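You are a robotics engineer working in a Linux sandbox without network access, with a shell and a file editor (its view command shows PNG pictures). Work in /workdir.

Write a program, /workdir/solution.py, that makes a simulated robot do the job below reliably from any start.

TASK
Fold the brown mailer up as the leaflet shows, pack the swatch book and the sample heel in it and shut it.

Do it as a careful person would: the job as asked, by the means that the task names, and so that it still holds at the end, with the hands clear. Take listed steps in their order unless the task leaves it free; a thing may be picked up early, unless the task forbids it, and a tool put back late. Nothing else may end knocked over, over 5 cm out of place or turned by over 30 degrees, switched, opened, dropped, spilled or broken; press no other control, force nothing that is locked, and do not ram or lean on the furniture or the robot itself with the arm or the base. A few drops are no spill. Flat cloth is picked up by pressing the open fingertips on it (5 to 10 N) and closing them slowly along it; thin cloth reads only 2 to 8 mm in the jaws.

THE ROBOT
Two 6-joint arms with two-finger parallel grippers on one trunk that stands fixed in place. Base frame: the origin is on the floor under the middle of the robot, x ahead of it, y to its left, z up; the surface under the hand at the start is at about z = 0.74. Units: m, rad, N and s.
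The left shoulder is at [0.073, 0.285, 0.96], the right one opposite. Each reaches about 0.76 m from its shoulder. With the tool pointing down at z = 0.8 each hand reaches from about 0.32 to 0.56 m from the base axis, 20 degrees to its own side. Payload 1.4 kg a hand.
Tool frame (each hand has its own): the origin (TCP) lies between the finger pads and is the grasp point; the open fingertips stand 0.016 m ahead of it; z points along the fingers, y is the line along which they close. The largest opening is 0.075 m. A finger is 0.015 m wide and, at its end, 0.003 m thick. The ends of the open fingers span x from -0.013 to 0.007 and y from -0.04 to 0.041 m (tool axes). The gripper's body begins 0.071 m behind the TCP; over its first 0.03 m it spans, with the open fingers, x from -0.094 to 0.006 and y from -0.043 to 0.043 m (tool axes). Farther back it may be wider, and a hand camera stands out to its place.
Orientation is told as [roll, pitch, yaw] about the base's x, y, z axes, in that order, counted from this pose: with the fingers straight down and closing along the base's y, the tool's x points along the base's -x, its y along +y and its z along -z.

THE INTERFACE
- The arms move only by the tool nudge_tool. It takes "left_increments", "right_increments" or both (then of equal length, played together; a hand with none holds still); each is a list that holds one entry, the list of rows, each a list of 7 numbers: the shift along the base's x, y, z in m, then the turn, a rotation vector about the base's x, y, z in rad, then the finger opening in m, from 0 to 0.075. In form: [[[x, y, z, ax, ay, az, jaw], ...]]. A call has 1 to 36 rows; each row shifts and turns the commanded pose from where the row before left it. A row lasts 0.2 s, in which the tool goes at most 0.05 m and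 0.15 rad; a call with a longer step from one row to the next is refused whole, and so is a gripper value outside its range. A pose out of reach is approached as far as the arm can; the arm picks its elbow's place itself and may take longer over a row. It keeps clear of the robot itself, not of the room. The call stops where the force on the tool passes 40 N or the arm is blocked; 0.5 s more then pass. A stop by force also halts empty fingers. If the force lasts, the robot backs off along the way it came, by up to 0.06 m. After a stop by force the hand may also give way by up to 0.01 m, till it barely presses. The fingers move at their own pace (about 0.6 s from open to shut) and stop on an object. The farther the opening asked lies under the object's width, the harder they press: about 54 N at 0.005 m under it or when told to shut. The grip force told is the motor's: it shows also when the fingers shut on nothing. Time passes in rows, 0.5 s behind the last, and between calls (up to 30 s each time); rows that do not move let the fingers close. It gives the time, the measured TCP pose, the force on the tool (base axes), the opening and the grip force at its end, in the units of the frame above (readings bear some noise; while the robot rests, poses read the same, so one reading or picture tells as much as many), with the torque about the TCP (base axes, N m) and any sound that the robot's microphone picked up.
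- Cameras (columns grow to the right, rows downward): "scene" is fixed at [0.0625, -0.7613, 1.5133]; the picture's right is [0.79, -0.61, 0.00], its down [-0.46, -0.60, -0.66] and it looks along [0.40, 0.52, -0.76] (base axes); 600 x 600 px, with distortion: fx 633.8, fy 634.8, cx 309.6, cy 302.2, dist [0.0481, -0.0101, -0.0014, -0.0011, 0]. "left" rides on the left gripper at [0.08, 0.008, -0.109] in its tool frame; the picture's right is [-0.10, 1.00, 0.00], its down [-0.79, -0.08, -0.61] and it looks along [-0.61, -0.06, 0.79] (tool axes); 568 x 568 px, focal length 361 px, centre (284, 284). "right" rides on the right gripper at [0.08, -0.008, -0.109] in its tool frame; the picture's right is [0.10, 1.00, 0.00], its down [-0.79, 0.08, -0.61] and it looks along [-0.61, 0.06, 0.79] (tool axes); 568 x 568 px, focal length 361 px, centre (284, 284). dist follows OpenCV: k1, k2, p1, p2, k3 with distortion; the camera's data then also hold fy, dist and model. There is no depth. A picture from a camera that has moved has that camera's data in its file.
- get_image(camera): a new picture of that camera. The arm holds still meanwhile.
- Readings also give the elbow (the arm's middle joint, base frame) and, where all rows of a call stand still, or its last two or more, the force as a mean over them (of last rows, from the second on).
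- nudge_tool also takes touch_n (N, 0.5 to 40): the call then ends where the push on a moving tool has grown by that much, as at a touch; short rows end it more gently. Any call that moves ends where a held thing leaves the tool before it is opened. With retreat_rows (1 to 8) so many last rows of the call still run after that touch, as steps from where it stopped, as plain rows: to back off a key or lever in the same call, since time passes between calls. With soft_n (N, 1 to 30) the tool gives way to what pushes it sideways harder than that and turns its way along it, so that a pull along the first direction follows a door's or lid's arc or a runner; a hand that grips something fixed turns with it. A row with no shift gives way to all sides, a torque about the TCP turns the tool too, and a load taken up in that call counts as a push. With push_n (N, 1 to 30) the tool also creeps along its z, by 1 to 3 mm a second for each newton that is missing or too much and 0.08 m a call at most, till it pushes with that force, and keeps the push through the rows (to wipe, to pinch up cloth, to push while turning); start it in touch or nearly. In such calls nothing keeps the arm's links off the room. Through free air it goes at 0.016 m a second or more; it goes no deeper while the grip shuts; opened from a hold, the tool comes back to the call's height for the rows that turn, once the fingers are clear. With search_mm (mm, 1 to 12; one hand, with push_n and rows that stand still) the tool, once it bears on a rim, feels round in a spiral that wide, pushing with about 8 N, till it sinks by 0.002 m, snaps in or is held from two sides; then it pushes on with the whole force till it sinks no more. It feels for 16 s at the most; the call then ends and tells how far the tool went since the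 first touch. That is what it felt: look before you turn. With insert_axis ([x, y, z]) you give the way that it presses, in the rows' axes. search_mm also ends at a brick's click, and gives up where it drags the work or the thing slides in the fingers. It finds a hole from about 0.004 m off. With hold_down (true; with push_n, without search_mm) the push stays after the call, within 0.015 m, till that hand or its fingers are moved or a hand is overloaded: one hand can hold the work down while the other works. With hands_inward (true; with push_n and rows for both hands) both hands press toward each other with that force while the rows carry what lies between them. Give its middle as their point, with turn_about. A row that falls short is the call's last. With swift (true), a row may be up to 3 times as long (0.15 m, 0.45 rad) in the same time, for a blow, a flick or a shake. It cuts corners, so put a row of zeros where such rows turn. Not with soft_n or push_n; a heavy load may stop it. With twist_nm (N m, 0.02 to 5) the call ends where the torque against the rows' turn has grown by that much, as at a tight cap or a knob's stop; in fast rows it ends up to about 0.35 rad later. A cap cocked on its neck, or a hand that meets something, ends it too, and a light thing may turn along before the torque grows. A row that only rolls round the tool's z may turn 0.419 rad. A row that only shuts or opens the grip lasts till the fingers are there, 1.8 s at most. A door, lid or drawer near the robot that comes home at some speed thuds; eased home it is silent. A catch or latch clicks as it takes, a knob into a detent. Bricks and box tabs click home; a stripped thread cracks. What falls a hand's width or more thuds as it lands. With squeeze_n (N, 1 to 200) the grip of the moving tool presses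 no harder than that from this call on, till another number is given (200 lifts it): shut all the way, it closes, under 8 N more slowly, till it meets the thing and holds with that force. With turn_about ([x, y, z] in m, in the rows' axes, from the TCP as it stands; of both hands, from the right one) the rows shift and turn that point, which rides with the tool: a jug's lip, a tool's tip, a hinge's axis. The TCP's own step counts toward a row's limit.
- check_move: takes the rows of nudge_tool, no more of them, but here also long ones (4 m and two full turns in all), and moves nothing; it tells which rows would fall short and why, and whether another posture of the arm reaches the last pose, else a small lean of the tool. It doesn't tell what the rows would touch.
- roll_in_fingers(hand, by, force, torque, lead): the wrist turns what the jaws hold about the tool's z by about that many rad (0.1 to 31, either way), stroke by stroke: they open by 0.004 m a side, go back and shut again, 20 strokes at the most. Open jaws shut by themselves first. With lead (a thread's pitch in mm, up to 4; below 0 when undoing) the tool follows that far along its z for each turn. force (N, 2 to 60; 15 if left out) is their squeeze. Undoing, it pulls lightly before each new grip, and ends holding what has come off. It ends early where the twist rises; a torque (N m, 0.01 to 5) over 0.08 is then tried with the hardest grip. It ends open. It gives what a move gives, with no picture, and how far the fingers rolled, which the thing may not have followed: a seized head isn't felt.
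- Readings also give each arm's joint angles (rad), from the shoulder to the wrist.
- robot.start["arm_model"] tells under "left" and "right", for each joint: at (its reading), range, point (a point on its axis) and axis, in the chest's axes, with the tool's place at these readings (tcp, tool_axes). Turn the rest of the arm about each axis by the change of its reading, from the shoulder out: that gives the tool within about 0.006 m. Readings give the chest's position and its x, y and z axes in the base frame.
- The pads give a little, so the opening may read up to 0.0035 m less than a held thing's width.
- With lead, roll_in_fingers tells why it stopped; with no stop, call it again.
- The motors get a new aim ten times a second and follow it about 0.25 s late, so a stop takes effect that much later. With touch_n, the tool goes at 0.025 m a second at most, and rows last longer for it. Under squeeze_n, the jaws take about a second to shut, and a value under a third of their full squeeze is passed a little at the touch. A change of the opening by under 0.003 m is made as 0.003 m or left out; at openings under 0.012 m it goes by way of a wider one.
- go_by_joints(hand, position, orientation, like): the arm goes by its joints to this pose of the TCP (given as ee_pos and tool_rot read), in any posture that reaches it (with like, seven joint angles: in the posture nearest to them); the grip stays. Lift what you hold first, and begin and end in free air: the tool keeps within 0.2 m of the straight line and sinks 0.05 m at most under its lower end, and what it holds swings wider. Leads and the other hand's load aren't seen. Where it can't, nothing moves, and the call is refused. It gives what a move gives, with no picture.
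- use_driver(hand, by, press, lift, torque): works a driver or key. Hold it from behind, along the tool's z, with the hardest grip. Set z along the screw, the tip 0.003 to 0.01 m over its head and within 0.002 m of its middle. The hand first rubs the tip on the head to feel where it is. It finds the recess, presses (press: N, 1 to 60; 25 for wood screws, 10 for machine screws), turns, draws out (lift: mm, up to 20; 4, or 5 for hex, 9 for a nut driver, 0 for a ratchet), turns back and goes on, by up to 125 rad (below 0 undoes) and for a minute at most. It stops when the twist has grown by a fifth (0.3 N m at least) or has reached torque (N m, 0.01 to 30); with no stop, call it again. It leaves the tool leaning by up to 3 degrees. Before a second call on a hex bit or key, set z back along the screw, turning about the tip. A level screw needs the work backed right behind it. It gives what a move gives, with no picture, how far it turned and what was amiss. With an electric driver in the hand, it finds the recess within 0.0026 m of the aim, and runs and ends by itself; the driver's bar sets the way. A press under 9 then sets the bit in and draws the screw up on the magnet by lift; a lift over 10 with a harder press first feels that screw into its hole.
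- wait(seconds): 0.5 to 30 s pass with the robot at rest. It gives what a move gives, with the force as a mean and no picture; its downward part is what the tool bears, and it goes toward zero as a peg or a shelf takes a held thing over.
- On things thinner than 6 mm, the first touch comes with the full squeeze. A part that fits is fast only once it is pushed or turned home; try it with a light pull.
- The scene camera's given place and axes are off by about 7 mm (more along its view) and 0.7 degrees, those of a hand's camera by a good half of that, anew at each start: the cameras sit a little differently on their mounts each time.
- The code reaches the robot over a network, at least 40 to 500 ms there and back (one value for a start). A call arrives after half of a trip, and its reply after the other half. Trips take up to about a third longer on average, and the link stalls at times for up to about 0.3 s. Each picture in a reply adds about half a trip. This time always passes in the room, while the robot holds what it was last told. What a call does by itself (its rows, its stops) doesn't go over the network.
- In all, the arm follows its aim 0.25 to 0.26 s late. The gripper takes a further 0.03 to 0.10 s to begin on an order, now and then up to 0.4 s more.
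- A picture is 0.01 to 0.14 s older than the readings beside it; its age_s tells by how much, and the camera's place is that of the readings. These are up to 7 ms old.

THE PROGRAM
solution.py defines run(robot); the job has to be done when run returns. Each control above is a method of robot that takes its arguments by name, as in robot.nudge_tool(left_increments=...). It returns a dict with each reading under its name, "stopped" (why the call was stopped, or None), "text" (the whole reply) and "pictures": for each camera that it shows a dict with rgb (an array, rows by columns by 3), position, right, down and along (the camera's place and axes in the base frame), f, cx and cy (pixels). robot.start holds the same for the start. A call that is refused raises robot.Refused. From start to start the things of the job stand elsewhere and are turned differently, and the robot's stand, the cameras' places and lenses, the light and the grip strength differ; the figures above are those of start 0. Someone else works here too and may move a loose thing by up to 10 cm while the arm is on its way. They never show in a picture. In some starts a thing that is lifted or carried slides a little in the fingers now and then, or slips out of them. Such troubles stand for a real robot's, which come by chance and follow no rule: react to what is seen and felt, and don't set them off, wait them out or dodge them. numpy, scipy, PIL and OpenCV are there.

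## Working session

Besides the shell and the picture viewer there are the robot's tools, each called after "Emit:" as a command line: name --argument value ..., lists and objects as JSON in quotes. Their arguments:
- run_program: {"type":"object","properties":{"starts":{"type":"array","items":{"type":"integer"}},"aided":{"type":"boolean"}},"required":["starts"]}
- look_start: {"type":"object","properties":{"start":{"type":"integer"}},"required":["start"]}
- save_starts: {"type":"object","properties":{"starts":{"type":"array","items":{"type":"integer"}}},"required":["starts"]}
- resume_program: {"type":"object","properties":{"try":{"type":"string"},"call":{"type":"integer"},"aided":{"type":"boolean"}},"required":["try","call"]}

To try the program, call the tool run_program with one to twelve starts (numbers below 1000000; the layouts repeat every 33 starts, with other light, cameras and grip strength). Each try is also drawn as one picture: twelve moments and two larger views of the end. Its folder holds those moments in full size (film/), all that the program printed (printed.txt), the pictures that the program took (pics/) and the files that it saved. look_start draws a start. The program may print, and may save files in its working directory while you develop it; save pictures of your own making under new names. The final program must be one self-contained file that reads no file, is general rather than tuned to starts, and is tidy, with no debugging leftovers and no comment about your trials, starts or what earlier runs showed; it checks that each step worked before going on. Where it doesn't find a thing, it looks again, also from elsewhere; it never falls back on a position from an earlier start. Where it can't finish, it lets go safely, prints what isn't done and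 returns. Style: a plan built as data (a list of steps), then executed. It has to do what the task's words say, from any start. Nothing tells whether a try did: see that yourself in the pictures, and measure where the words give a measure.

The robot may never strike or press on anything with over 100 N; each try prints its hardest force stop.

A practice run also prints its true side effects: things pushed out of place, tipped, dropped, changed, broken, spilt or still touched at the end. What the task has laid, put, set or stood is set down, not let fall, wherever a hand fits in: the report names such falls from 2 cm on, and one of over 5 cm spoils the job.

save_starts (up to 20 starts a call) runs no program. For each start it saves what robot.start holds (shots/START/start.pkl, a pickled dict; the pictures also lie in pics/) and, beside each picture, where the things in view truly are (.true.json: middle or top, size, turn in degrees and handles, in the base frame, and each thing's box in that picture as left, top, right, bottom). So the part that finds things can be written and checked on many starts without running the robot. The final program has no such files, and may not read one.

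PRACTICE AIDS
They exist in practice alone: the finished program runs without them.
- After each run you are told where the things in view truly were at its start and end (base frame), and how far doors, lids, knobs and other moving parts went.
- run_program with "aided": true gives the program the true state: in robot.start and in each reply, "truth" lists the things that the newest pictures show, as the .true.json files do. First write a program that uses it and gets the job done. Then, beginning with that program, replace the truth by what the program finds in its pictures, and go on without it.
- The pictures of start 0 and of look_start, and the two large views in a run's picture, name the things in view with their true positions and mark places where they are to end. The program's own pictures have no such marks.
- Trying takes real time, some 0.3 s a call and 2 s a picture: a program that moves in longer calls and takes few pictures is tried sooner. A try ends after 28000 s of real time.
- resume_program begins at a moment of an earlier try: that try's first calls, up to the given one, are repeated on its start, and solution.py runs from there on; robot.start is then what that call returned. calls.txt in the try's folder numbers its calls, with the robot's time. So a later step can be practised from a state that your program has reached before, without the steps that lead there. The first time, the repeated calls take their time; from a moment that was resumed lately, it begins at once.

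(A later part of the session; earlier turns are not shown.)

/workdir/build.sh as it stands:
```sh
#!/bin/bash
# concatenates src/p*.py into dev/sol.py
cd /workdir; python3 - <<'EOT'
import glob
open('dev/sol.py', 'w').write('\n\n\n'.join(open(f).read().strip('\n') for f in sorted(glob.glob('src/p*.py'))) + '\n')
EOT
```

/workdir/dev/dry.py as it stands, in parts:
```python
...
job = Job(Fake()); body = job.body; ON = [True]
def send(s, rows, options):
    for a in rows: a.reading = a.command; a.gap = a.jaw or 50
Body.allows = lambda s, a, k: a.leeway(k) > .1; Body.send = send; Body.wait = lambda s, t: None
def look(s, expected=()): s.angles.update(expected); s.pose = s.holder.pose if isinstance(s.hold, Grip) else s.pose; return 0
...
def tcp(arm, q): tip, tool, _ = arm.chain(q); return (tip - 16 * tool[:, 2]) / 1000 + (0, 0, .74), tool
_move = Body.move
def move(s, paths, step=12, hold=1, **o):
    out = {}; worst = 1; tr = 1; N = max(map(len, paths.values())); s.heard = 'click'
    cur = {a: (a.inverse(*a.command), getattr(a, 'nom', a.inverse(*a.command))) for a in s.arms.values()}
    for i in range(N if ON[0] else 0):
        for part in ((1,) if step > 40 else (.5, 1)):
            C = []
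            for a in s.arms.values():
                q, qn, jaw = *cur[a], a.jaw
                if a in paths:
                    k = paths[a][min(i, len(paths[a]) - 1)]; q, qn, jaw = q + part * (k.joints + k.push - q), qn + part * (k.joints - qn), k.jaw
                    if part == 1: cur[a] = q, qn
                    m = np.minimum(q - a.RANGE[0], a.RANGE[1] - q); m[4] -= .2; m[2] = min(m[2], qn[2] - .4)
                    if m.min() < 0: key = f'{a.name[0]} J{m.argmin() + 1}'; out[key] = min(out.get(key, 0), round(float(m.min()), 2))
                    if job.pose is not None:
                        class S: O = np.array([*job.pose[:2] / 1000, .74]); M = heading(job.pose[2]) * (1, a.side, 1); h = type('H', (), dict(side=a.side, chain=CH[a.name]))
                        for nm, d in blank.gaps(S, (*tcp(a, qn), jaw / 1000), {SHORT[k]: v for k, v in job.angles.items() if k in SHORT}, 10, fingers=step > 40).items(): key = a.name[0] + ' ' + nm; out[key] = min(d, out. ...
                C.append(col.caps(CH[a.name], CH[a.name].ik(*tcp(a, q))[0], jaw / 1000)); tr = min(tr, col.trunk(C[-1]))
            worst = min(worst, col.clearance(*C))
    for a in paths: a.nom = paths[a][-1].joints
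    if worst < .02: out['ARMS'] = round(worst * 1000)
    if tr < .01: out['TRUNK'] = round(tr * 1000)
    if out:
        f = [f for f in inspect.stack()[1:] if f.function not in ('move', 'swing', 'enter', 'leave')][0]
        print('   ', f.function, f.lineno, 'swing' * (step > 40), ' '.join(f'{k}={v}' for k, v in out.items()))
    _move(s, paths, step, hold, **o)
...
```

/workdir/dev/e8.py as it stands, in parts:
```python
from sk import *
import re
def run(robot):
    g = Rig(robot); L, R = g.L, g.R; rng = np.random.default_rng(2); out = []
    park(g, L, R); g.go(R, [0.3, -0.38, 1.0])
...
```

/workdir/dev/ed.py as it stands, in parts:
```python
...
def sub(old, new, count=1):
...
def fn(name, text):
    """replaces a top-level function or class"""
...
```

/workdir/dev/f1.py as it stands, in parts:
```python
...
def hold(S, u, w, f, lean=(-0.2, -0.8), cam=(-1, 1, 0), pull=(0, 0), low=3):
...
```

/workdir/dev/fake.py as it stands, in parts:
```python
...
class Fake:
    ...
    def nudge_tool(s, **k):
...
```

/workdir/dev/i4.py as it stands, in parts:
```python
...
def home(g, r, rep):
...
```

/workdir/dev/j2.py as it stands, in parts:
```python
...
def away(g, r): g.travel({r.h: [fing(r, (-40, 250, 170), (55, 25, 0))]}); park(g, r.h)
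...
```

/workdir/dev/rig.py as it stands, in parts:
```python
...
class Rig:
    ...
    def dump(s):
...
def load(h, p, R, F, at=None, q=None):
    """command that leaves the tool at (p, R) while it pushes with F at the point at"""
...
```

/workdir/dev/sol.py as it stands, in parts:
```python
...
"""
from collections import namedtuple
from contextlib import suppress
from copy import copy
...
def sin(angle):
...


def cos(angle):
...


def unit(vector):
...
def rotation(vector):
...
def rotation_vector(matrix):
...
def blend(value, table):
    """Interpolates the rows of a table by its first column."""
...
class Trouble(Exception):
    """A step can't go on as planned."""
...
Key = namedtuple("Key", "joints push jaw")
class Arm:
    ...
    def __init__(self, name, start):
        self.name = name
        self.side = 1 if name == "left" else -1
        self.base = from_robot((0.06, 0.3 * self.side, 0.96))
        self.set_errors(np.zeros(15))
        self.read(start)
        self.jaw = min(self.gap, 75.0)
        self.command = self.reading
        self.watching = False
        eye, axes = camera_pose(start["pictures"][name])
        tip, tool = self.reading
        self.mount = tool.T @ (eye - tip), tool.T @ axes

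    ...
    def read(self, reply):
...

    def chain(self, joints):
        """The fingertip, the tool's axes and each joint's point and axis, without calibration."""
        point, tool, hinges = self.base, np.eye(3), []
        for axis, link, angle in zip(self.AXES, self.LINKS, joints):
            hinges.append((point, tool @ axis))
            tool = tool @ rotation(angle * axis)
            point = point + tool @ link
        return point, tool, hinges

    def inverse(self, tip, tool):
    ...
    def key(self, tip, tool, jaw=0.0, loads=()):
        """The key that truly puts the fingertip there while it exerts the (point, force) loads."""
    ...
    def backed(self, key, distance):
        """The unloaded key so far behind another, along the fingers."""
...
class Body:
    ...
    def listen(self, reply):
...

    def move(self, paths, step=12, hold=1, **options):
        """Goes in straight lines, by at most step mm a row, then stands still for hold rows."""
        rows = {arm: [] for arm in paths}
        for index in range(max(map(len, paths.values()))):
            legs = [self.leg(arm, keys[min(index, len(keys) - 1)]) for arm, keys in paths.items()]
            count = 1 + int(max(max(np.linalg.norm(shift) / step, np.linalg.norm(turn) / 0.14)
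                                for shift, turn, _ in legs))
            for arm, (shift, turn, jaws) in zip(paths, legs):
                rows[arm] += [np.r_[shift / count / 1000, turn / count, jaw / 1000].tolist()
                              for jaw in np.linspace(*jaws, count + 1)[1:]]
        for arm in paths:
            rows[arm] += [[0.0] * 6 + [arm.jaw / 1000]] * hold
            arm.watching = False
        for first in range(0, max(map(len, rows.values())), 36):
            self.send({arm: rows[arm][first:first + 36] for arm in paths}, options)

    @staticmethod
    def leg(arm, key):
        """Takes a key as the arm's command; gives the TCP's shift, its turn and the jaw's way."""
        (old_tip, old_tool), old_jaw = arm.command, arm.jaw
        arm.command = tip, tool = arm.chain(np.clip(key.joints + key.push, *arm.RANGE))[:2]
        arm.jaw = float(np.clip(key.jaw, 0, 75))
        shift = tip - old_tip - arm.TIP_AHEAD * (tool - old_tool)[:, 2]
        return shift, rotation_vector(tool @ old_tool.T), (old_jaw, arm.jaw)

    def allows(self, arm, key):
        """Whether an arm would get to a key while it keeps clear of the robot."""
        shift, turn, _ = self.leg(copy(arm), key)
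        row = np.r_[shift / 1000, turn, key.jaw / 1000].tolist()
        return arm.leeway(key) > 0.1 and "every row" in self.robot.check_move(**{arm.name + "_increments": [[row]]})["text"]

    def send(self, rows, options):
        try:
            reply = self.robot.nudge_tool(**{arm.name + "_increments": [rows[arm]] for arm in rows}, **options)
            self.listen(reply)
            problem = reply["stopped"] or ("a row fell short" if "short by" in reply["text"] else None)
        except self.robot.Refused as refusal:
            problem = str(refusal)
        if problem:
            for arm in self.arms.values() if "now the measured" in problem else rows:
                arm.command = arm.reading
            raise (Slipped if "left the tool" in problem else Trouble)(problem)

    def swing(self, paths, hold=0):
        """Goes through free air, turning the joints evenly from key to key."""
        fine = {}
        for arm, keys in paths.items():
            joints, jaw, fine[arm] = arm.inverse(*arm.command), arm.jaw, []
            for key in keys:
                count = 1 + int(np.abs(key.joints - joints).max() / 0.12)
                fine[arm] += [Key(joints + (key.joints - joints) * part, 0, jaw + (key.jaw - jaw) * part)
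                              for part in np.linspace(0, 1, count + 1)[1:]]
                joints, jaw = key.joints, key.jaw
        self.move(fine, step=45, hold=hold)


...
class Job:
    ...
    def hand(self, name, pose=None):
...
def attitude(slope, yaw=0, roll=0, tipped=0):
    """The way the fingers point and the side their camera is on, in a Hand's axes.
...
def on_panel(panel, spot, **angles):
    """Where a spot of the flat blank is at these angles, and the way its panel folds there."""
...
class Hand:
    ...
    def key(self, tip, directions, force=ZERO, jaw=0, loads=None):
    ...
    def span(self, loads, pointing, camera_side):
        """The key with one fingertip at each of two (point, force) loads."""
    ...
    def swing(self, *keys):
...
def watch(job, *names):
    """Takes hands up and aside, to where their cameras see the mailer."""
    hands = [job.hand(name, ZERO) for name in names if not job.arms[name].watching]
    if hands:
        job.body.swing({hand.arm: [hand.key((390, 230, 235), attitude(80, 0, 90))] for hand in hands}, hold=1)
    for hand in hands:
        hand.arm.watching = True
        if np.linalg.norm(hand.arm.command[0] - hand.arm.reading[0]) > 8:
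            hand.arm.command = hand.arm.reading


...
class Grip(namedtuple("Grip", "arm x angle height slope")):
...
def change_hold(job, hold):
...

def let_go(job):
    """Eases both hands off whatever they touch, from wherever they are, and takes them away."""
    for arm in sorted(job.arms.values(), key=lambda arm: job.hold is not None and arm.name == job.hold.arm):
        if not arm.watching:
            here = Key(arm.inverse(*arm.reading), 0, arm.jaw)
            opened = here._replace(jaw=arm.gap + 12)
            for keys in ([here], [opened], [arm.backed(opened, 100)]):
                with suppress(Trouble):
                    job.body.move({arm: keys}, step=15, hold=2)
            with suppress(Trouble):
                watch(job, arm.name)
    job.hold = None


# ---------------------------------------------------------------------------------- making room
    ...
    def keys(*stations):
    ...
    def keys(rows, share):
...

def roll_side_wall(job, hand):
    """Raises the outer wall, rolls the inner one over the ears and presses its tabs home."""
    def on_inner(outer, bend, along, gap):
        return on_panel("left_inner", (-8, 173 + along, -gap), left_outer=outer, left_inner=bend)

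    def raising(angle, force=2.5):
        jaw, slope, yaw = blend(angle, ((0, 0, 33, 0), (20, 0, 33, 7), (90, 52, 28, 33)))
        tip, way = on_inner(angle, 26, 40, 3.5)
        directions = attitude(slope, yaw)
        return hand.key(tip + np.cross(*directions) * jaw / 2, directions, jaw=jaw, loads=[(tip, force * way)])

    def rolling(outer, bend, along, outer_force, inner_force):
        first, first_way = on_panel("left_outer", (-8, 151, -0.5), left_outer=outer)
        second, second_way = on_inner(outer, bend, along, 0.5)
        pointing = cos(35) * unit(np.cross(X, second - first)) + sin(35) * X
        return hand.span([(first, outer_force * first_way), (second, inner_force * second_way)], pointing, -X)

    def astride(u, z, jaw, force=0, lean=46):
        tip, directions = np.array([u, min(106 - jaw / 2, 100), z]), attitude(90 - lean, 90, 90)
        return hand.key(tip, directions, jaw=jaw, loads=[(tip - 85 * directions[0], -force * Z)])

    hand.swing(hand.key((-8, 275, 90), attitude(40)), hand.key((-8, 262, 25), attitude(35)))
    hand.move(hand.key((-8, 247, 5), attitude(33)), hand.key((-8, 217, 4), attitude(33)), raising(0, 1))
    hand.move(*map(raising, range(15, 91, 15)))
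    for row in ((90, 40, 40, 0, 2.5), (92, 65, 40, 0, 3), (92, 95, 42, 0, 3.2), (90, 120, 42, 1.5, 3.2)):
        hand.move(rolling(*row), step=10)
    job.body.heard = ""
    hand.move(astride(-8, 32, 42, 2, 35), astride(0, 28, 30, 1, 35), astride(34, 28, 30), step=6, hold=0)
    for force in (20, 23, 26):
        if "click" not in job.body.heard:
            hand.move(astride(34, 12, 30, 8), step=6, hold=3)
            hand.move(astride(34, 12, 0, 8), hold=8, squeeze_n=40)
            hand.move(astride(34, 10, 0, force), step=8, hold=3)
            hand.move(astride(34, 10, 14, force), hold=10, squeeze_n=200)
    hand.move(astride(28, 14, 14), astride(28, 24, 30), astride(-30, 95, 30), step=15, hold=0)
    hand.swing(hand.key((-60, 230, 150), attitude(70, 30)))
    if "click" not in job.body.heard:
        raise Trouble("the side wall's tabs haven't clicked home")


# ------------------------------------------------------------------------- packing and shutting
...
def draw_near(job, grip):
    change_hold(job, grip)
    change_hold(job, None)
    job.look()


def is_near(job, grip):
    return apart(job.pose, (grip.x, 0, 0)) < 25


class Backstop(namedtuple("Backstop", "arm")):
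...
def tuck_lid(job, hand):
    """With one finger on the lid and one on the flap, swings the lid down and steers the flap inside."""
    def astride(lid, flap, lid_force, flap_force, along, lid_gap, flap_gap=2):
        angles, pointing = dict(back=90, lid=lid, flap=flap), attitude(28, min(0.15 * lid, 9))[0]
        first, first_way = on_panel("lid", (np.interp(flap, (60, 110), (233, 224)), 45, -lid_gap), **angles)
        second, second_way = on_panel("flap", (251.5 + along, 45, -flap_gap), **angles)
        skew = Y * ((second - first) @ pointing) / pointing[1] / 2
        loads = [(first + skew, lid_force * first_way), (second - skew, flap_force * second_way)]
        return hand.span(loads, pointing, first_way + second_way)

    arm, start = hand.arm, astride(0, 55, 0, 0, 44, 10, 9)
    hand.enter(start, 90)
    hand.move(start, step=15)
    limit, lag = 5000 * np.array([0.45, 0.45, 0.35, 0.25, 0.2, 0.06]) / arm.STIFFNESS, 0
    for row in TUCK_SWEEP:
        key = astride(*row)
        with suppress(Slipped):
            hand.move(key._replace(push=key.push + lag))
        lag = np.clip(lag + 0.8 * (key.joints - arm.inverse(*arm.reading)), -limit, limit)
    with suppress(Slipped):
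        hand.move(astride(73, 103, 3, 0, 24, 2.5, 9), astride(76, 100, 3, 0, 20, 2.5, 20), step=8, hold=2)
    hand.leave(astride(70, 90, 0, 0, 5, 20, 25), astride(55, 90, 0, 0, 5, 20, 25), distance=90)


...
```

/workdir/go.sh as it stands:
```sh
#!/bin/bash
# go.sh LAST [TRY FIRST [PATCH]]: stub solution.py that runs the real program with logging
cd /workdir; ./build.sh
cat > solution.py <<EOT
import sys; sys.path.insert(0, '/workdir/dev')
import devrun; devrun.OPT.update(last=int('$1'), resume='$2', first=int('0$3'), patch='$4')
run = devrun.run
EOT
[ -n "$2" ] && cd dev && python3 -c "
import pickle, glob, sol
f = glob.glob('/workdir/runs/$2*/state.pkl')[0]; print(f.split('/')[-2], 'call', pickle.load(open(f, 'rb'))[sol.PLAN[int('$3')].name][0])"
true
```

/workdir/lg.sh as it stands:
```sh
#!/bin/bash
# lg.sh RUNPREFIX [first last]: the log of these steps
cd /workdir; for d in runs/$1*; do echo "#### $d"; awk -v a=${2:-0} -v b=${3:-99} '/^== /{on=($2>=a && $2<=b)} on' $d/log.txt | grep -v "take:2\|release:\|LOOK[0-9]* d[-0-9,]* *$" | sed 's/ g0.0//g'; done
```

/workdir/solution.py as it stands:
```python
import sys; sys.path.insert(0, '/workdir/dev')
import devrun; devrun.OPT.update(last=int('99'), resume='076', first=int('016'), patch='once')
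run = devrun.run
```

```bash
cd /workdir/dev && python3 - <<'EOF'
from ed import *
sub('''    for force in (20, 23, 26):
        if "click" not in job.body.heard:
            hand.move(astride(34, 12, 30, 8), step=6, hold=3)
            hand.move(astride(34, 12, 0, 8), hold=8, squeeze_n=40)
            hand.move(astride(34, 10, 0, force), step=8, hold=3)
            hand.move(astride(34, 10, 14, force), hold=10, squeeze_n=200)
    hand.move(astride(28, 14, 14), astride(28, 24, 30), astride(-30, 95, 30), step=15, hold=0)
''', '''    change_hold(job, None)
    hand.move(astride(34, 14, 30, 4), step=6, hold=3)
    hand.move(astride(34, 14, 0, 4), hold=8, squeeze_n=40)
    hand.move(canted(0), hold=3, squeeze_n=200)
    for force in (6, 10, 14, 17, 20, 23):
        hand.move(canted(force), step=8, hold=10)
    hand.move(canted(0), astride(28, 24, 30), astride(-30, 95, 30), step=15, hold=0)
''')
sub('''    hand.swing(hand.key((-8, 275, 90), attitude(40))''','''    def canted(force):
        cant = rotation(np.radians(20) * X)
        tip, directions = (34, 97, 10) + 14 * cant[:, 1], attitude(44, 90, 90) @ cant.T
        return hand.key(tip, directions, jaw=28, loads=[(tip, 4 * Y), (tip - 80 * directions[0], -4 * Y - force * Z)])

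    hand.swing(hand.key((-8, 275, 90), attitude(40))''')
EOF
cd /workdir; ./go.sh 16 076 16 once; cd dev; python3 dry.py 5 16 19
```

```text
076_start5 call 246
16 roll the left side wall over
    roll_side_wall 1100  ARMS=19
    roll_side_wall 1100  ARMS=12
    roll_side_wall 1102  ARMS=11
    release 748  ARMS=0
    release 749  ARMS=0
    release 750  ARMS=0
    roll_side_wall 1104  l body:fearL=4 l arm:front=9
    roll_side_wall 1105  l body:fearL=3 l arm:front=9
    roll_side_wall 1106  l body:fearL=2 l arm:front=6 l arm:fearL=9
    roll_side_wall 1108  l body:fearL=4 l arm:front=6
    roll_side_wall 1108  l body:fearL=4 l arm:front=6
    roll_side_wall 1108  l body:fearL=4 l arm:front=6
    roll_side_wall 1108  l body:fearL=4 l arm:front=6
    roll_side_wall 1108  l body:fearL=4 l arm:front=6
    roll_side_wall 1108  l body:fearL=4 l arm:front=6
    roll_side_wall 1109  l body:fearL=4 l arm:front=6
17 bend the right lid wing back
18 pry the right inner wall up
19 roll the right side wall over
    roll_side_wall 1100  ARMS=16
    roll_side_wall 1100  ARMS=10
    roll_side_wall 1102  ARMS=9
    release 748  ARMS=0
    release 749  ARMS=0
    release 750  ARMS=0
    roll_side_wall 1104  r body:fearR=4 r arm:front=9
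    roll_side_wall 1105  r body:fearR=3 r arm:front=9
    roll_side_wall 1106  r body:fearR=2 r arm:front=6 r arm:fearR=9
    roll_side_wall 1108  r body:fearR=4 r arm:front=6
    roll_side_wall 1108  r body:fearR=4 r arm:front=6
    roll_side_wall 1108  r body:fearR=4 r arm:front=6
    roll_side_wall 1108  r body:fearR=4 r arm:front=6
    roll_side_wall 1108  r body:fearR=4 r arm:front=6
    roll_side_wall 1108  r body:fearR=4 r arm:front=6
    roll_side_wall 1109  r body:fearR=4 r arm:front=6
```

Emit:
resume_program --try "076_start5" --call 246 --aided true

```text
start 5: the program ran to its end; ended at 591 s after 24 calls; force stops 0; side effects: mailer right inner is still touched; mailer left side is still touched; mailer left inner is still touched; picture: runs/081_start5/film.png
truly, at the start (base frame, m): brown mailer middle [0.395, -0.087, 0.741], turned -88.0 degrees; swatch book middle [0.324, 0.266, 0.748], turned 124.0 degrees; brown mailer inside top [0.399, -0.087, 0.743], turned -88.0 degrees; sample heel middle [0.369, -0.461, 0.748], turned 30.0 degrees; brown mailer left front ear middle [0.297, 0.039, 0.741], turned to -0.0 degrees (shut 90.0, open 0.0); brown mailer left wall top middle [0.39, 0.083, 0.741], turned to 0.0 degrees (shut 90.0, open 0.0); brown mailer left outer wall middle [0.391, 0.048, 0.741], turned to 0.0 degrees (shut 90.0, open 0.0); brown mailer left inner wall middle [0.389, 0.117, 0.741], turned to 0.0 degrees (shut 90.0, open 0.0); brown mailer right front ear middle [0.305, -0.218, 0.741], turned to -0.0 degrees (shut 90.0, open 0.0); brown mailer left back ear middle [0.485, 0.045, 0.741], turned to 0.0 degrees (shut 90.0, open 0.0); brown mailer right outer wall middle [0.4, -0.222, 0.741], turned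 to 0.0 degrees (shut 90.0, open 0.0); brown mailer right wall top middle [0.401, -0.257, 0.741], turned to 0.0 degrees (shut 90.0, open 0.0); brown mailer right inner wall middle [0.402, -0.291, 0.741], turned to 0.0 degrees (shut 90.0, open 0.0); brown mailer front wall middle [0.3, -0.09, 0.741], turned to 0.0 degrees (shut 90.0, open 0.0); brown mailer right back ear middle [0.494, -0.212, 0.741], turned to 0.0 degrees (shut 90.0, open 0.0); brown mailer back wall middle [0.491, -0.084, 0.741], turned to -0.0 degrees (shut 90.0, open 0.0)
truly, at the end (base frame, m): brown mailer middle [0.331, 0.228, 0.943], turned -176.0 degrees; swatch book middle [0.423, 0.376, 0.748], turned -161.0 degrees; brown mailer inside top [0.331, 0.223, 0.942], turned -176.0 degrees; brown mailer left outer wall middle [0.429, 0.218, 0.986], turned to 90.4 degrees (shut 90.0, open 0.0); brown mailer left inner wall middle [0.422, 0.215, 0.989], turned to 121.4 degrees (shut 90.0, open 0.0); brown mailer left wall top middle [0.422, 0.2, 1.013], turned to 58.1 degrees (shut 90.0, open 0.0); brown mailer left front ear middle [0.42, 0.249, 1.008], turned to 90.0 degrees (shut 90.0, open 0.0); brown mailer left back ear middle [0.431, 0.186, 0.966], turned to 89.9 degrees (shut 90.0, open 0.0); brown mailer front wall middle [0.317, 0.267, 1.005], turned to 83.0 degrees (shut 90.0, open 0.0); brown mailer left lid wing middle [0.443, 0.107, 1.029], turned to 1.3 degrees (shut 90.0, open 0.0); brown mailer back wall middle [0.337, 0.155, 0.935], turned to 86.3 degrees (shut 90.0, open 0.0); brown mailer lid middle [0.329, 0.099, 1.009], turned to -0.6 degrees (shut 90.0, open 0.0); brown mailer right front ear middle [0.225, 0.235, 0.976], turned to 93.6 degrees (shut 90.0, open 0.0);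 brown mailer right back ear middle [0.234, 0.172, 0.934], turned to 87.5 degrees (shut 90.0, open 0.0); brown mailer tuck flap middle [0.321, 0.044, 1.081], turned to 0.0 degrees (shut 90.0, open 0.0); brown mailer right outer wall middle [0.198, 0.218, 0.92], turned to -1.6 degrees (shut 90.0, open 0.0)
truly, parts that move: brown mailer left front ear turns from 90 (shut) to 0 (open) degrees: -0 at the start, -0 to 95.2 on the way, 90 at the end; brown mailer left wall top turns from 90 (shut) to 0 (open) degrees: 0 at the start, -0.2 to 58.1 on the way, 58.1 at the end; brown mailer left outer wall turns from 90 (shut) to 0 (open) degrees: 0 at the start, 0 to 90.5 on the way, 90.4 at the end; brown mailer left inner wall turns from 90 (shut) to 0 (open) degrees: 0 at the start, 0 to 139.2 on the way, 121.4 at the end; brown mailer right front ear turns from 90 (shut) to 0 (open) degrees: -0 at the start, -0 to 94.5 on the way, 93.6 at the end; brown mailer left back ear turns from 90 (shut) to 0 (open) degrees: 0 at the start, 0 to 90.1 on the way, 89.9 at the end; brown mailer right outer wall turns from 90 (shut) to 0 (open) degrees: 0 at the start, -1.6 to 0.5 on the way, -1.6 at the end; brown mailer right wall top turns from 90 (shut) to 0 (open) degrees: 0 at the start, 0 to 0 on the way, 0 at the end
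  STOP stopped in row 3 (left hand): the held thing left the tool; the commanded pose is now the measured one
  TROUBLE stopped in row 3 (left hand): the held thing left the tool; the commanded pose is now the measured one
FAILED 16 roll the left side wall over stopped in row 3 (left hand): the held thing left the tool; the commanded pose is now the measured one
END #270 back=86 front=83 lbe=90 lfe=90 li=121 lo=90 lt=58 rbe=88 rfe=94 rw=22
```

```bash
cd /workdir; ./lg.sh 081 | tail -n +9
```

```text
 #255 roll_side_wall:30 l[-17,89,50 e-9,3,-1 g40.4 F-2,0,1 S1] lt=12 lo=86 li=114
 #256 roll_side_wall:32 l[18,92,28 e-16,1,0 g29.0 F-2,0,2 S2] lfe=90 lt=14 lo=90 li=139
 #261 roll_side_wall:34 l[32,90,23 e-2,-1,9 g28.9 F-2,0,4 S2] lt=17 @484,3,-1
 #262 roll_side_wall:35 l[32,98,20 e-2,-2,6 g8.3 F1,0,1 S38] lt=57 li=122
 #263 roll_side_wall:36 l[32,111,22 e-2,1,7 g28.4 F0,1,1 S4] lt=51 front=86 @486,13,-1
 #264 roll_side_wall:38 l[31,113,17 e-3,3,2 g28.2 F1,0,2 S3] lt=54
 #265 roll_side_wall:38 l[30,113,15 e-4,3,0 g28.1 F0,-1,8 S3] 
  STOP stopped in row 3 (left hand): the held thing left the tool; the commanded pose is now the measured one
 #266 roll_side_wall:38 l[34,111,20 e0,1,5 g27.8 F0,-1,0 S1] lt=56 li=121
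  TROUBLE stopped in row 3 (left hand): the held thing left the tool; the commanded pose is now the measured one
 #267 let_go:8 l[34,111,19 e0,0,0 g27.8 F0,0,0 S2] 
 #268 let_go:8 l[33,112,19 e-1,1,-1 g39.8 F0,0,1 S0] lt=45 front=84 @487,17,-1
 #269 let_go:8 l[-43,92,75 e-5,1,-9 g39.8 F0,-1,0 S0] lt=40 li=116 @424,9,7 TILT11
 #270 watch:4 lt=58 li=121 @331,228,-86 TILT33
FAILED 16 roll the left side wall over stopped in row 3 (left hand): the held thing left the tool; the commanded pose is now the measured one
END #270 back=86 front=83 lbe=90 lfe=90 li=121 lo=90 lt=58 rbe=88 rfe=94 rw=22
```

```bash
cd /workdir/dev && python3 - <<'EOF'
from ed import *
sub("    change_hold(job, None)\n    hand.move(astride(34, 14, 30, 4)","    hand.move(astride(34, 14, 30, 4)")
fn('Slipped','')
fn('Body.move','''
    def move(self, paths, step=12, hold=1, **options):
        """Goes in straight lines, by at most step mm a row, then stands still for hold rows.

        The robot stops, and both arms go slack, whenever card slides from between two fingers.
        The move is then taken up again where it was.
        """
        paths = {**{arm: [arm.aim] for arm in self.arms.values() if np.any(arm.aim.push)}, **paths}
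        for _ in range(8):
            rows, stages = self.rows(paths, step, hold)
            stop, row = self.send(rows, options)
            if not stop:
                return
            for arm in self.arms.values() if "now the measured" in stop else paths:
                arm.slacken()
            if "left the tool" not in stop:
                break
            paths = {arm: keys[stages[row]:] or keys[-1:] for arm, keys in paths.items()}
        raise Trouble(stop)

    @staticmethod
    def rows(paths, step, hold):
        """The rows for each arm, and the index of the key that each row leads to."""
        rows, stages = {arm: [] for arm in paths}, []
        for stage in range(max(map(len, paths.values()))):
            legs = [arm.aim_at(keys[min(stage, len(keys) - 1)]) for arm, keys in paths.items()]
            count = 1 + int(max(max(np.linalg.norm(shift) / step, np.linalg.norm(turn) / 0.14)
                                for shift, turn, _ in legs))
            stages += [stage] * count
            for arm, (shift, turn, jaws) in zip(paths, legs):
                rows[arm] += [np.r_[shift / count / 1000, turn / count, jaw / 1000].tolist()
                              for jaw in np.linspace(*jaws, count + 1)[1:]]
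        for arm in paths:
            rows[arm] += [[0.0] * 6 + rows[arm][-1][6:]] * hold
        return rows, stages + stages[-1:] * hold
''')
fn('Body.leg','')
fn('Body.send','''
    def send(self, rows, options):
        """Gives why the robot stopped short, if it did, and in which row."""
        for first in range(0, max(map(len, rows.values())), 36):
            increments = {arm.name + "_increments": [rows[arm][first:first + 36]] for arm in rows}
            try:
                reply = self.robot.nudge_tool(**increments, **options)
            except self.robot.Refused as refusal:
                return str(refusal), first
            self.listen(reply)
            if reply["stopped"]:
                row = re.search(r"row (\\d+)", reply["stopped"])
                return reply["stopped"], first + int(row[1]) - 1 if row else first
            if "short by" in reply["text"]:
                return "the arm can't get there", first
        return None, None
''')
sub("shift, turn, _ = self.leg(copy(arm), key)","shift, turn, _ = copy(arm).aim_at(key)")
sub('''        self.jaw = min(self.gap, 75.0)
        self.command = self.reading
        self.watching = False
''','''        self.aim = Key(None, 0, min(self.gap, 75.0))
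        self.slacken()
        self.watching = False
''')
sub('''    def chain(self, joints):''','''    def slacken(self):
        """Takes the place where the arm is as its command."""
        self.command, self.aim = self.reading, Key(self.inverse(*self.reading), 0, self.aim.jaw)

    def aim_at(self, key):
        """Takes a key as the command; gives the TCP's shift, its turn and the jaw's way."""
        (old_tip, old_tool), old_jaw = self.command, self.aim.jaw
        self.command = tip, tool = self.chain(np.clip(key.joints + key.push, *self.RANGE))[:2]
        self.aim, self.watching = key._replace(jaw=np.clip(key.jaw, 0, 75)), False
        shift = tip - old_tip - self.TIP_AHEAD * (tool - old_tool)[:, 2]
        return shift, rotation_vector(tool @ old_tool.T), (old_jaw, self.aim.jaw)

    def chain(self, joints):''')
sub("from collections import namedtuple\n","import re\nfrom collections import namedtuple\n")
sub('''        with suppress(Slipped):
            hand.move(key._replace(push=key.push + lag))
''','''        hand.move(key._replace(push=key.push + lag))
''')
sub('''    with suppress(Slipped):
        hand.move(astride(73''','''    hand.move(astride(73''')
sub('''            hand.arm.command = hand.arm.reading
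''','''            hand.arm.slacken()
''')
fn('let_go','''
def let_go(job):
    """Eases both hands off whatever they touch, from wherever they are, and takes them away."""
    for arm in sorted(job.arms.values(), key=lambda arm: job.hold is not None and arm.name == job.hold.arm):
        if not arm.watching:
            here = Key(arm.inverse(*arm.reading), 0, arm.aim.jaw)
            opened = here._replace(jaw=arm.gap + 20 * (arm.gap > 1))
            for key in (here, opened, arm.backed(opened, 70), arm.backed(opened, 140)):
                with suppress(Trouble):
                    job.body.move({arm: [key]}, step=15, hold=2, squeeze_n=200)
            with suppress(Trouble):
                watch(job, arm.name)
    job.hold = None
''')
s=open('dry.py').read()
s=s.replace("for a in rows: a.reading = a.command; a.gap = a.jaw or 50","for a in rows: a.reading = a.command; a.gap = a.aim.jaw or (2.2 if 'take' in [f.function for f in inspect.stack(0)] else 50)\n    return None, None").replace("*cur[a], a.jaw","*cur[a], a.aim.jaw")
open('dry.py','w').write(s)
EOF
grep -n "\.jaw" ../src/*.py | grep -v "key.jaw\|aim.jaw"; sed -i 's/arm.inverse(\*arm.command), arm.jaw, \[\]/arm.inverse(*arm.command), arm.aim.jaw, []/' ../src/p1.py
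cd /workdir; ./go.sh 16 076 16 once; cd dev; python3 dry.py 5 16 16
cat > once.py <<'EOF'
import sol
sol.TRIES = 1
EOF
python3 - <<'EOF'
# upgrade old pickled states: add arm.aim
import pickle, glob, sol, numpy as np
for f in glob.glob('/workdir/runs/07[4-6]*/state.pkl'):
    S = pickle.load(open(f,'rb'))
    for k,(n,T,d) in S.items():
        job = pickle.loads(d)
        for a in job.arms.values():
            a.aim = job.hold.key(job.holder) if job.hold and job.hold.arm == a.name else sol.Key(a.inverse(*a.command),0,a.jaw)
        S[k]=(n,T,pickle.dumps(job))
    pickle.dump(S,open(f,'wb'))
EOF
```

```text
../src/p1.py:259:            joints, jaw, fine[arm] = arm.inverse(*arm.command), arm.jaw, []
../src/p6.py:178:    jaw = open_a_little(hand, grasp(over(v), 2)).jaw
076_start5 call 246
16 roll the left side wall over
    roll_side_wall 1124  ARMS=19
    roll_side_wall 1124  ARMS=12
    roll_side_wall 1126  ARMS=11
    roll_side_wall 1127  l body:fearL=4 l arm:front=9 ARMS=13
    roll_side_wall 1128  l body:fearL=3 l arm:front=9
    roll_side_wall 1129  l body:fearL=2 l arm:front=6 l arm:fearL=9 ARMS=14
    roll_side_wall 1131  l body:fearL=4 l arm:front=6 ARMS=12
    roll_side_wall 1131  l body:fearL=4 l arm:front=6 ARMS=11
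    roll_side_wall 1131  l body:fearL=4 l arm:front=6 ARMS=10
    roll_side_wall 1131  l body:fearL=4 l arm:front=6 ARMS=8
    roll_side_wall 1131  l body:fearL=4 l arm:front=6 ARMS=8
    roll_side_wall 1131  l body:fearL=4 l arm:front=6 ARMS=10
    roll_side_wall 1132  l body:fearL=4 l arm:front=6 ARMS=11
```

```bash
cd /workdir/dev && python3 - <<'EOF'
from ed import *
sub('''        paths = {**{arm: [arm.aim] for arm in self.arms.values() if np.any(arm.aim.push)}, **paths}
''','''        holding = {arm: [arm.aim] for arm in self.arms.values() if np.any(arm.aim.push)}
''')
sub("for arm, keys in paths.items()}\n        raise","for arm, keys in {**holding, **paths}.items()}\n        raise")
EOF
cd /workdir; ./go.sh 16 076 16 once
```

```text
076_start5 call 246
```

Emit:
resume_program --try "076_start5" --call 246 --aided true

```text
start 5: the program ran to its end; ended at 610 s after 31 calls; force stops 0; side effects: none; picture: runs/082_start5/film.png
truly, at the start (base frame, m): brown mailer middle [0.395, -0.087, 0.741], turned -88.0 degrees; swatch book middle [0.324, 0.266, 0.748], turned 124.0 degrees; brown mailer inside top [0.399, -0.087, 0.743], turned -88.0 degrees; sample heel middle [0.369, -0.461, 0.748], turned 30.0 degrees; brown mailer left front ear middle [0.297, 0.039, 0.741], turned to -0.0 degrees (shut 90.0, open 0.0); brown mailer left wall top middle [0.39, 0.083, 0.741], turned to 0.0 degrees (shut 90.0, open 0.0); brown mailer left outer wall middle [0.391, 0.048, 0.741], turned to 0.0 degrees (shut 90.0, open 0.0); brown mailer left inner wall middle [0.389, 0.117, 0.741], turned to 0.0 degrees (shut 90.0, open 0.0); brown mailer right front ear middle [0.305, -0.218, 0.741], turned to -0.0 degrees (shut 90.0, open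 0.0); brown mailer left back ear middle [0.485, 0.045, 0.741], turned to 0.0 degrees (shut 90.0, open 0.0); brown mailer right outer wall middle [0.4, -0.222, 0.741], turned to 0.0 degrees (shut 90.0, open 0.0); brown mailer right wall top middle [0.401, -0.257, 0.741], turned to 0.0 degrees (shut 90.0, open 0.0); brown mailer right inner wall middle [0.402, -0.291, 0.741], turned to 0.0 degrees (shut 90.0, open 0.0); brown mailer front wall middle [0.3, -0.09, 0.741], turned to 0.0 degrees (shut 90.0, open 0.0); brown mailer right back ear middle [0.494, -0.212, 0.741], turned to 0.0 degrees (shut 90.0, open 0.0); brown mailer back wall middle [0.491, -0.084, 0.741], turned to -0.0 degrees (shut 90.0, open 0.0)
truly, at the end (base frame, m): brown mailer middle [0.474, 0.005, 0.741], turned -90.0 degrees; swatch book middle [0.423, 0.376, 0.748], turned -161.0 degrees; brown mailer inside top [0.478, 0.005, 0.743], turned -90.0 degrees; sample heel middle [0.369, -0.461, 0.748], turned 30.0 degrees; brown mailer right lid wing middle [0.538, -0.109, 0.869], turned to 22.4 degrees (shut 90.0, open 0.0); brown mailer left lid wing middle [0.547, 0.12, 0.868], turned to 1.4 degrees (shut 90.0, open 0.0); brown mailer left wall top middle [0.474, 0.148, 0.794], turned to 33.4 degrees (shut 90.0, open 0.0); brown mailer left inner wall middle [0.474, 0.118, 0.806], turned to 80.0 degrees (shut 90.0, open 0.0); brown mailer right front ear middle [0.429, -0.093, 0.778], turned to 93.5 degrees (shut 90.0, open 0.0); brown mailer left front ear middle [0.429, 0.105, 0.778], turned to 89.4 degrees (shut 90.0, open 0.0); brown mailer right inner wall middle [0.473, -0.199, 0.742], turned to -0.0 degrees (shut 90.0, open 0.0); brown mailer right wall top middle [0.473, -0.165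, 0.742], turned to 0.0 degrees (shut 90.0, open 0.0); brown mailer left outer wall middle [0.474, 0.128, 0.766], turned to 51.5 degrees (shut 90.0, open 0.0); brown mailer right outer wall middle [0.473, -0.13, 0.742], turned to 0.1 degrees (shut 90.0, open 0.0); brown mailer right back ear middle [0.511, -0.096, 0.774], turned to 88.3 degrees (shut 90.0, open 0.0); brown mailer tuck flap middle [0.555, 0.005, 0.957], turned to 0.0 degrees (shut 90.0, open 0.0)
truly, parts that move: brown mailer left front ear turns from 90 (shut) to 0 (open) degrees: -0 at the start, -0 to 95.2 on the way, 89.4 at the end; brown mailer left wall top turns from 90 (shut) to 0 (open) degrees: 0 at the start, -0.2 to 59.1 on the way, 33.4 at the end; brown mailer left outer wall turns from 90 (shut) to 0 (open) degrees: 0 at the start, 0 to 90.5 on the way, 51.5 at the end; brown mailer left inner wall turns from 90 (shut) to 0 (open) degrees: 0 at the start, 0 to 139.7 on the way, 80 at the end; brown mailer right front ear turns from 90 (shut) to 0 (open) degrees: -0 at the start, -0 to 94.5 on the way, 93.5 at the end; brown mailer left back ear turns from 90 (shut) to 0 (open) degrees: 0 at the start, 0 to 90.1 on the way, 83.5 at the end; brown mailer right outer wall turns from 90 (shut) to 0 (open) degrees: 0 at the start, 0 to 0.1 on the way, 0.1 at the end; brown mailer right wall top turns from 90 (shut) to 0 (open) degrees: 0 at the start, 0 to 0 on the way, 0 at the end
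  TROUBLE the side wall's tabs haven't clicked home
FAILED 16 roll the left side wall over the side wall's tabs haven't clicked home
END #277 back=85 front=75 lbe=84 lfe=89 li=80 lo=52 lt=33 rbe=88 rfe=94 rw=22
```

```bash
cd /workdir; ./lg.sh 082 | tail -n +9
```

```text
 #255 roll_side_wall:30 l[-17,90,49 e-9,4,-1 g39.2 F-3,0,1 S0] lt=13 lo=86 li=114
 #256 roll_side_wall:32 l[18,91,27 e-16,0,-1 g30.4 F-3,0,1 S2] lfe=90 lo=90 li=140 @472,4,-1
 #257 roll_side_wall:33 l[25,91,18 e-9,0,4 g30.5 F-3,1,7 S3] lt=17 li=138
 #258 roll_side_wall:34 l[26,102,16 e-8,2,2 g8.4 F-2,0,2 S36] lt=57 li=122
 #259 roll_side_wall:35 l[29,105,20 e-5,-5,5 g28.1 F-2,0,0 S2] lt=52
 #260 roll_side_wall:37 l[29,106,16 e-5,-4,2 g28.0 F0,-1,4 S2] lt=54
 #261 roll_side_wall:37 l[28,106,15 e-6,-4,1 g28.0 F-1,-1,8 S2] 
 #262 roll_side_wall:37 l[28,106,14 e-6,-4,0 g28.0 F-1,-3,12 S2] lt=56
 #263 roll_side_wall:37 l[27,106,14 e-7,-4,-1 g28.0 F0,-3,14 S2] li=120
 #264 roll_side_wall:37 l[27,106,13 e-7,-4,-2 g27.8 F0,-3,17 S1] lt=58 li=119
 #265 roll_side_wall:37 l[26,107,11 e-8,-3,-4 g28.0 F-2,-3,19 S2] 
 #266 roll_side_wall:38 l[-33,91,98 e-3,0,3 g31.0 F0,-2,0 S0] lt=33 lo=52 li=80 lbe=84
  TROUBLE the side wall's tabs haven't clicked home
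 #268 let_go:8 l[-70,233,157 e-4,1,3 F1,0,1 S38] 
 #269 let_go:8 l[-70,233,157 e-4,1,3 F0,1,0 S38] 
 #270 let_go:8 l[-83,255,219 e-4,1,1 F0,-1,0 S38] 
 #271 let_go:8 l[-97,277,286 e-5,1,2 F0,0,0 S38] 
 #273 let_go:8 r[-62,55,22 e4,-3,4 g2.2 F-1,1,2 S49] 
 #274 let_go:8 r[-62,56,22 e3,-2,4 g22.1 F-1,1,1 S0] front=78
 #275 let_go:8 r[-69,91,74 e2,-2,-4 g22.1 F1,0,0 S0] front=75 @474,5,0
 #276 let_go:8 r[-75,126,133 e0,-1,-5 g22.1 F0,1,0 S0] 
FAILED 16 roll the left side wall over the side wall's tabs haven't clicked home
END #277 back=85 front=75 lbe=84 lfe=89 li=80 lo=52 lt=33 rbe=88 rfe=94 rw=22
```

```bash
cd /workdir/dev && python3 - <<'EOF'
from ed import *
fn('roll_side_wall','''
def roll_side_wall(job, hand):
    """Raises the outer wall, rolls the inner one over the ears and presses its tabs home."""
    def on_inner(outer, top, inner, along, gap):
        return on_panel("left_inner", (-15, 173 + along, -gap), left_outer=outer, left_top=top, left_inner=inner)

    def raising(angle, force=2.5):
        jaw, slope, yaw = blend(angle, ((0, 0, 33, 0), (20, 0, 33, 7), (90, 40, 28, 33)))
        tip, way = on_inner(angle, 0, 26, 40, 3.5)
        directions = attitude(slope, yaw)
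        return hand.key(tip + np.cross(*directions) * jaw / 2, directions, jaw=jaw, loads=[(tip, force * way)])

    def rolling(top, inner, along, outer_force, inner_force):
        first, first_way = on_panel("left_outer", (-15, 151, -0.5), left_outer=90)
        second, second_way = on_inner(90, top, inner, along, 0.5)
        first[1] = max(first[1], second[1] + 0.5 * (second[2] - first[2]))
        pointing = cos(35) * unit(np.cross(X, second - first)) + sin(35) * X
        key = hand.span([(first, outer_force * first_way), (second, inner_force * second_way)], pointing, -X)
        return {hand.arm: [key], job.holder.arm: [job.hold.key(job.holder, brace=-0.5 * inner_force * second_way[1])]}

    def astride(u, z, jaw, force=0, lean=46):
        tip, directions = np.array([u, min(106 - jaw / 2, 100), z]), attitude(90 - lean, 90, 90)
        return hand.key(tip, directions, jaw=jaw, loads=[(tip - 80 * directions[0], -force * Z)])

    hand.swing(hand.key((-15, 275, 90), attitude(40)), hand.key((-15, 262, 25), attitude(35)))
    hand.move(hand.key((-15, 247, 5), attitude(33)), hand.key((-15, 217, 4), attitude(33)), raising(0, 1))
    hand.move(*map(raising, range(15, 91, 15)))
    for row in ROLL_SWEEP:
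        job.body.move(rolling(*row), step=10, hold=2)
    job.body.heard = ""
    hand.move(astride(-8, 32, 42, 2, 35), astride(0, 28, 30, 1, 35), astride(34, 28, 30), step=6)
    hand.move(astride(34, 20, 30), step=6)
    hand.move(astride(34, 20, 10), hold=5)
    hand.move(astride(34, 20, 13.5), hold=5)
    for force in (6, 10, 14, 17, 20):
        hand.move(astride(34, 12, 13.5, force), step=8, hold=6)
    hand.move(astride(28, 14, 14), astride(28, 24, 30), astride(-30, 95, 30), step=15, hold=0)
    hand.swing(hand.key((-60, 230, 150), attitude(70, 30), jaw=30))
    if "click" not in job.body.heard:
        raise Trouble("the side wall's tabs haven't clicked home")
''')
sub('''def roll_side_wall(job, hand):''','''# The angles of the two creases at the wall's top, the finger's spot on the inner wall, and the
# forces on the outer and inner walls. Pushing close to the creases makes the outer one give first.
ROLL_SWEEP = ((0, 24, 12, 0, 2), (12, 35, 12, 0, 7), (20, 40, 12, 0, 10), (40, 38, 13, 0, 11), (70, 32, 18, 0, 8),
              (95, 30, 28, 1, 5), (99, 40, 40, 2, 4))


def roll_side_wall(job, hand):''')
EOF
cd /workdir; ./go.sh 16 076 16 once; cd dev; python3 dry.py 5 16 19
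```

```text
076_start5 call 246
16 roll the left side wall over
    roll_side_wall 1127  TRUNK=8
    roll_side_wall 1127  TRUNK=9
    roll_side_wall 1127  ARMS=6
    roll_side_wall 1129  ARMS=16
    roll_side_wall 1130  l body:fearL=10
    roll_side_wall 1131  l body:fearL=9
    roll_side_wall 1132  l body:fearL=9
    roll_side_wall 1134  l body:fearL=2 l arm:front=8 l arm:fearL=10
    roll_side_wall 1134  l body:fearL=2 l arm:front=8 l arm:fearL=10
    roll_side_wall 1134  l body:fearL=2 l arm:front=8 l arm:fearL=10
    roll_side_wall 1134  l body:fearL=2 l arm:front=8 l arm:fearL=10
    roll_side_wall 1134  l body:fearL=2 l arm:front=8 l arm:fearL=10
    roll_side_wall 1135  l body:fearL=2
17 bend the right lid wing back
18 pry the right inner wall up
19 roll the right side wall over
    roll_side_wall 1127  TRUNK=8
    roll_side_wall 1127  TRUNK=9
    roll_side_wall 1127  ARMS=6
    roll_side_wall 1129  ARMS=11
    roll_side_wall 1130  r body:fearR=10 ARMS=18
    roll_side_wall 1131  r body:fearR=9
    roll_side_wall 1132  r body:fearR=9
    roll_side_wall 1134  r body:fearR=2 r arm:front=8 r arm:fearR=10
    roll_side_wall 1134  r body:fearR=2 r arm:front=8 r arm:fearR=10
    roll_side_wall 1134  r body:fearR=2 r arm:front=8 r arm:fearR=10
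    roll_side_wall 1134  r body:fearR=2 r arm:front=8 r arm:fearR=10
    roll_side_wall 1134  r body:fearR=2 r arm:front=8 r arm:fearR=10
    roll_side_wall 1135  r body:fearR=2 ARMS=18
```

Emit:
resume_program --try "076_start5" --call 246 --aided true

```text
start 5: the program ran to its end; ended at 608 s after 33 calls; force stops 0; side effects: none; picture: runs/083_start5/film.png
truly, at the start (base frame, m): brown mailer middle [0.395, -0.087, 0.741], turned -88.0 degrees; swatch book middle [0.324, 0.266, 0.748], turned 124.0 degrees; brown mailer inside top [0.399, -0.087, 0.743], turned -88.0 degrees; sample heel middle [0.369, -0.461, 0.748], turned 30.0 degrees; brown mailer left front ear middle [0.297, 0.039, 0.741], turned to -0.0 degrees (shut 90.0, open 0.0); brown mailer left wall top middle [0.39, 0.083, 0.741], turned to 0.0 degrees (shut 90.0, open 0.0); brown mailer left outer wall middle [0.391, 0.048, 0.741], turned to 0.0 degrees (shut 90.0, open 0.0); brown mailer left inner wall middle [0.389, 0.117, 0.741], turned to 0.0 degrees (shut 90.0, open 0.0); brown mailer right front ear middle [0.305, -0.218, 0.741], turned to -0.0 degrees (shut 90.0, open 0.0); brown mailer left back ear middle [0.485, 0.045, 0.741], turned to 0.0 degrees (shut 90.0, open 0.0); brown mailer right outer wall middle [0.4, -0.222, 0.741], turned to 0.0 degrees (shut 90.0, open 0.0); brown mailer right wall top middle [0.401, -0.257, 0.741], turned to 0.0 degrees (shut 90.0, open 0.0); brown mailer right inner wall middle [0.402, -0.291, 0.741], turned to 0.0 degrees (shut 90.0, open 0.0); brown mailer front wall middle [0.3, -0.09, 0.741], turned to 0.0 degrees (shut 90.0, open 0.0); brown mailer right back ear middle [0.494, -0.212, 0.741], turned to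 0.0 degrees (shut 90.0, open 0.0); brown mailer back wall middle [0.491, -0.084, 0.741], turned to -0.0 degrees (shut 90.0, open 0.0)
truly, at the end (base frame, m): brown mailer middle [0.473, 0.005, 0.741], turned -90.0 degrees; swatch book middle [0.423, 0.376, 0.748], turned -161.0 degrees; brown mailer inside top [0.477, 0.005, 0.743], turned -90.0 degrees; sample heel middle [0.369, -0.461, 0.748], turned 30.0 degrees; brown mailer right lid wing middle [0.538, -0.11, 0.869], turned to 22.4 degrees (shut 90.0, open 0.0); brown mailer left lid wing middle [0.548, 0.12, 0.868], turned to 1.4 degrees (shut 90.0, open 0.0); brown mailer left wall top middle [0.474, 0.147, 0.794], turned to 40.1 degrees (shut 90.0, open 0.0); brown mailer left inner wall middle [0.474, 0.118, 0.809], turned to 67.0 degrees (shut 90.0, open 0.0); brown mailer right front ear middle [0.428, -0.095, 0.778], turned to 90.5 degrees (shut 90.0, open 0.0); brown mailer left front ear middle [0.429, 0.105, 0.778], turned to 89.4 degrees (shut 90.0, open 0.0); brown mailer right inner wall middle [0.472, -0.2, 0.742], turned to -0.0 degrees (shut 90.0, open 0.0); brown mailer left outer wall middle [0.474, 0.128, 0.766], turned to 51.3 degrees (shut 90.0, open 0.0); brown mailer right wall top middle [0.472, -0.165, 0.742], turned to 0.0 degrees (shut 90.0, open 0.0); brown mailer right back ear middle [0.51, -0.096, 0.774], turned to 88.3 degrees (shut 90.0, open 0.0); brown mailer right outer wall middle [0.472, -0.13, 0.742], turned to 0.1 degrees (shut 90.0, open 0.0); brown mailer left back ear middle [0.512, 0.108, 0.774], turned to 83.3 degrees (shut 90.0, open 0.0)
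truly, parts that move: brown mailer left front ear turns from 90 (shut) to 0 (open) degrees: -0 at the start, -0 to 95.2 on the way, 89.4 at the end; brown mailer left wall top turns from 90 (shut) to 0 (open) degrees: 0 at the start, -0.2 to 69.8 on the way, 40.1 at the end; brown mailer left outer wall turns from 90 (shut) to 0 (open) degrees: 0 at the start, 0 to 90.5 on the way, 51.3 at the end; brown mailer left inner wall turns from 90 (shut) to 0 (open) degrees: 0 at the start, 0 to 118.5 on the way, 67 at the end; brown mailer right front ear turns from 90 (shut) to 0 (open) degrees: -0 at the start, -0 to 94.5 on the way, 90.5 at the end; brown mailer left back ear turns from 90 (shut) to 0 (open) degrees: 0 at the start, 0 to 92.8 on the way, 83.3 at the end; brown mailer right outer wall turns from 90 (shut) to 0 (open) degrees: 0 at the start, 0 to 0.2 on the way, 0.1 at the end; brown mailer right wall top turns from 90 (shut) to 0 (open) degrees: 0 at the start, 0 to 0 on the way, 0 at the end
  TROUBLE the side wall's tabs haven't clicked home
FAILED 16 roll the left side wall over the side wall's tabs haven't clicked home
END #279 back=85 front=75 lbe=83 lfe=89 li=67 lo=51 lt=40 rbe=88 rfe=90 rw=22
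```

```bash
cd /workdir; ./lg.sh 083 | tail -n +4 | sed 's/ r\[-[^]]*\]//'
```

```text
 #250 roll_side_wall:24 l[-18,214,17 e-3,2,2 F0,0,0 S35] lt=2 lo=2 li=25
 #251 roll_side_wall:25 l[-23,97,98 e-3,-2,7 g39.7 F1,1,2 S0] lt=5 lo=88 li=29 lbe=89 back=86
 #252 roll_side_wall:27 l[-20,104,74 e-5,-5,9 g36.7 F1,2,0 S0] lo=90 li=31
 #253 roll_side_wall:27 l[-23,99,66 e-8,-3,1 g34.6 F1,3,4 S2] lt=11 li=43
 #254 roll_side_wall:27 l[-23,99,61 e-8,0,-3 g32.8 F0,5,9 S5] lt=15 li=52 lbe=93
 #255 roll_side_wall:27 l[-23,100,52 e-8,3,-10 g32.4 F2,-1,6 S2] lt=38 li=73 lbe=90
 #256 roll_side_wall:27 l[-26,102,44 e-11,9,-13 g32.2 F2,-2,3 S1] lfe=89 lt=62 lo=86 li=77
 #257 roll_side_wall:27 l[-26,98,43 e-11,8,-6 g32.0 F-1,-1,3 S0] li=84
 #258 roll_side_wall:27 l[-25,96,38 e-10,8,-4 g39.1 F0,0,1 S1] lo=89 li=94
 #259 roll_side_wall:29 l[22,93,26 e-12,2,-2 g29.8 F-1,-1,0 S0] lt=58 li=99 @473,4,-1
 #260 roll_side_wall:30 l[27,91,23 e-7,0,3 g29.8 F-1,1,2 S0] 
 #261 roll_side_wall:31 l[30,101,22 e-4,1,2 g9.1 F-1,1,2 S3] lt=61 li=118
 #262 roll_side_wall:32 l[30,99,22 e-4,0,2 g13.4 F0,0,1 S1] lt=59 li=116
 #263 roll_side_wall:34 l[29,99,16 e-5,-1,4 g13.4 F-1,0,8 S0] lt=61
 #264 roll_side_wall:34 l[28,99,15 e-6,0,3 g13.3 F-1,-1,12 S0] lt=64 li=111
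 #265 roll_side_wall:34 l[28,99,13 e-6,0,1 g13.2 F-2,0,16 S0] lt=70 li=106
 #266 roll_side_wall:34 l[28,99,13 e-6,0,1 g13.2 F-2,0,20 S0] 
 #267 roll_side_wall:34 l[27,99,11 e-7,0,-1 g13.3 F-3,0,22 S1] 
 #268 roll_side_wall:35 l[-32,92,95 e-2,1,0 g30.2 F1,0,-2 S0] lt=40 lo=51 li=67 lbe=83
  TROUBLE the side wall's tabs haven't clicked home
 #270 let_go:8 l[-65,233,150 e-2,1,0 g30.2 F1,1,0 S0] 
 #271 let_go:8 l[-65,233,150 e-2,1,0 g50.2 F0,0,0 S0] 
 #272 let_go:8 l[-81,255,215 e-4,1,-1 g50.2 F0,-1,-1 S0] 
 #273 let_go:8 l[-94,275,281 e-4,0,0 g50.2 F-1,0,0 S0] 
 #275 let_go:8 
 #276 let_go:8 front=78
 #277 let_go:8 rfe=90 front=75
 #278 let_go:8 
FAILED 16 roll the left side wall over the side wall's tabs haven't clicked home
END #279 back=85 front=75 lbe=83 lfe=89 li=67 lo=51 lt=40 rbe=88 rfe=90 rw=22
```

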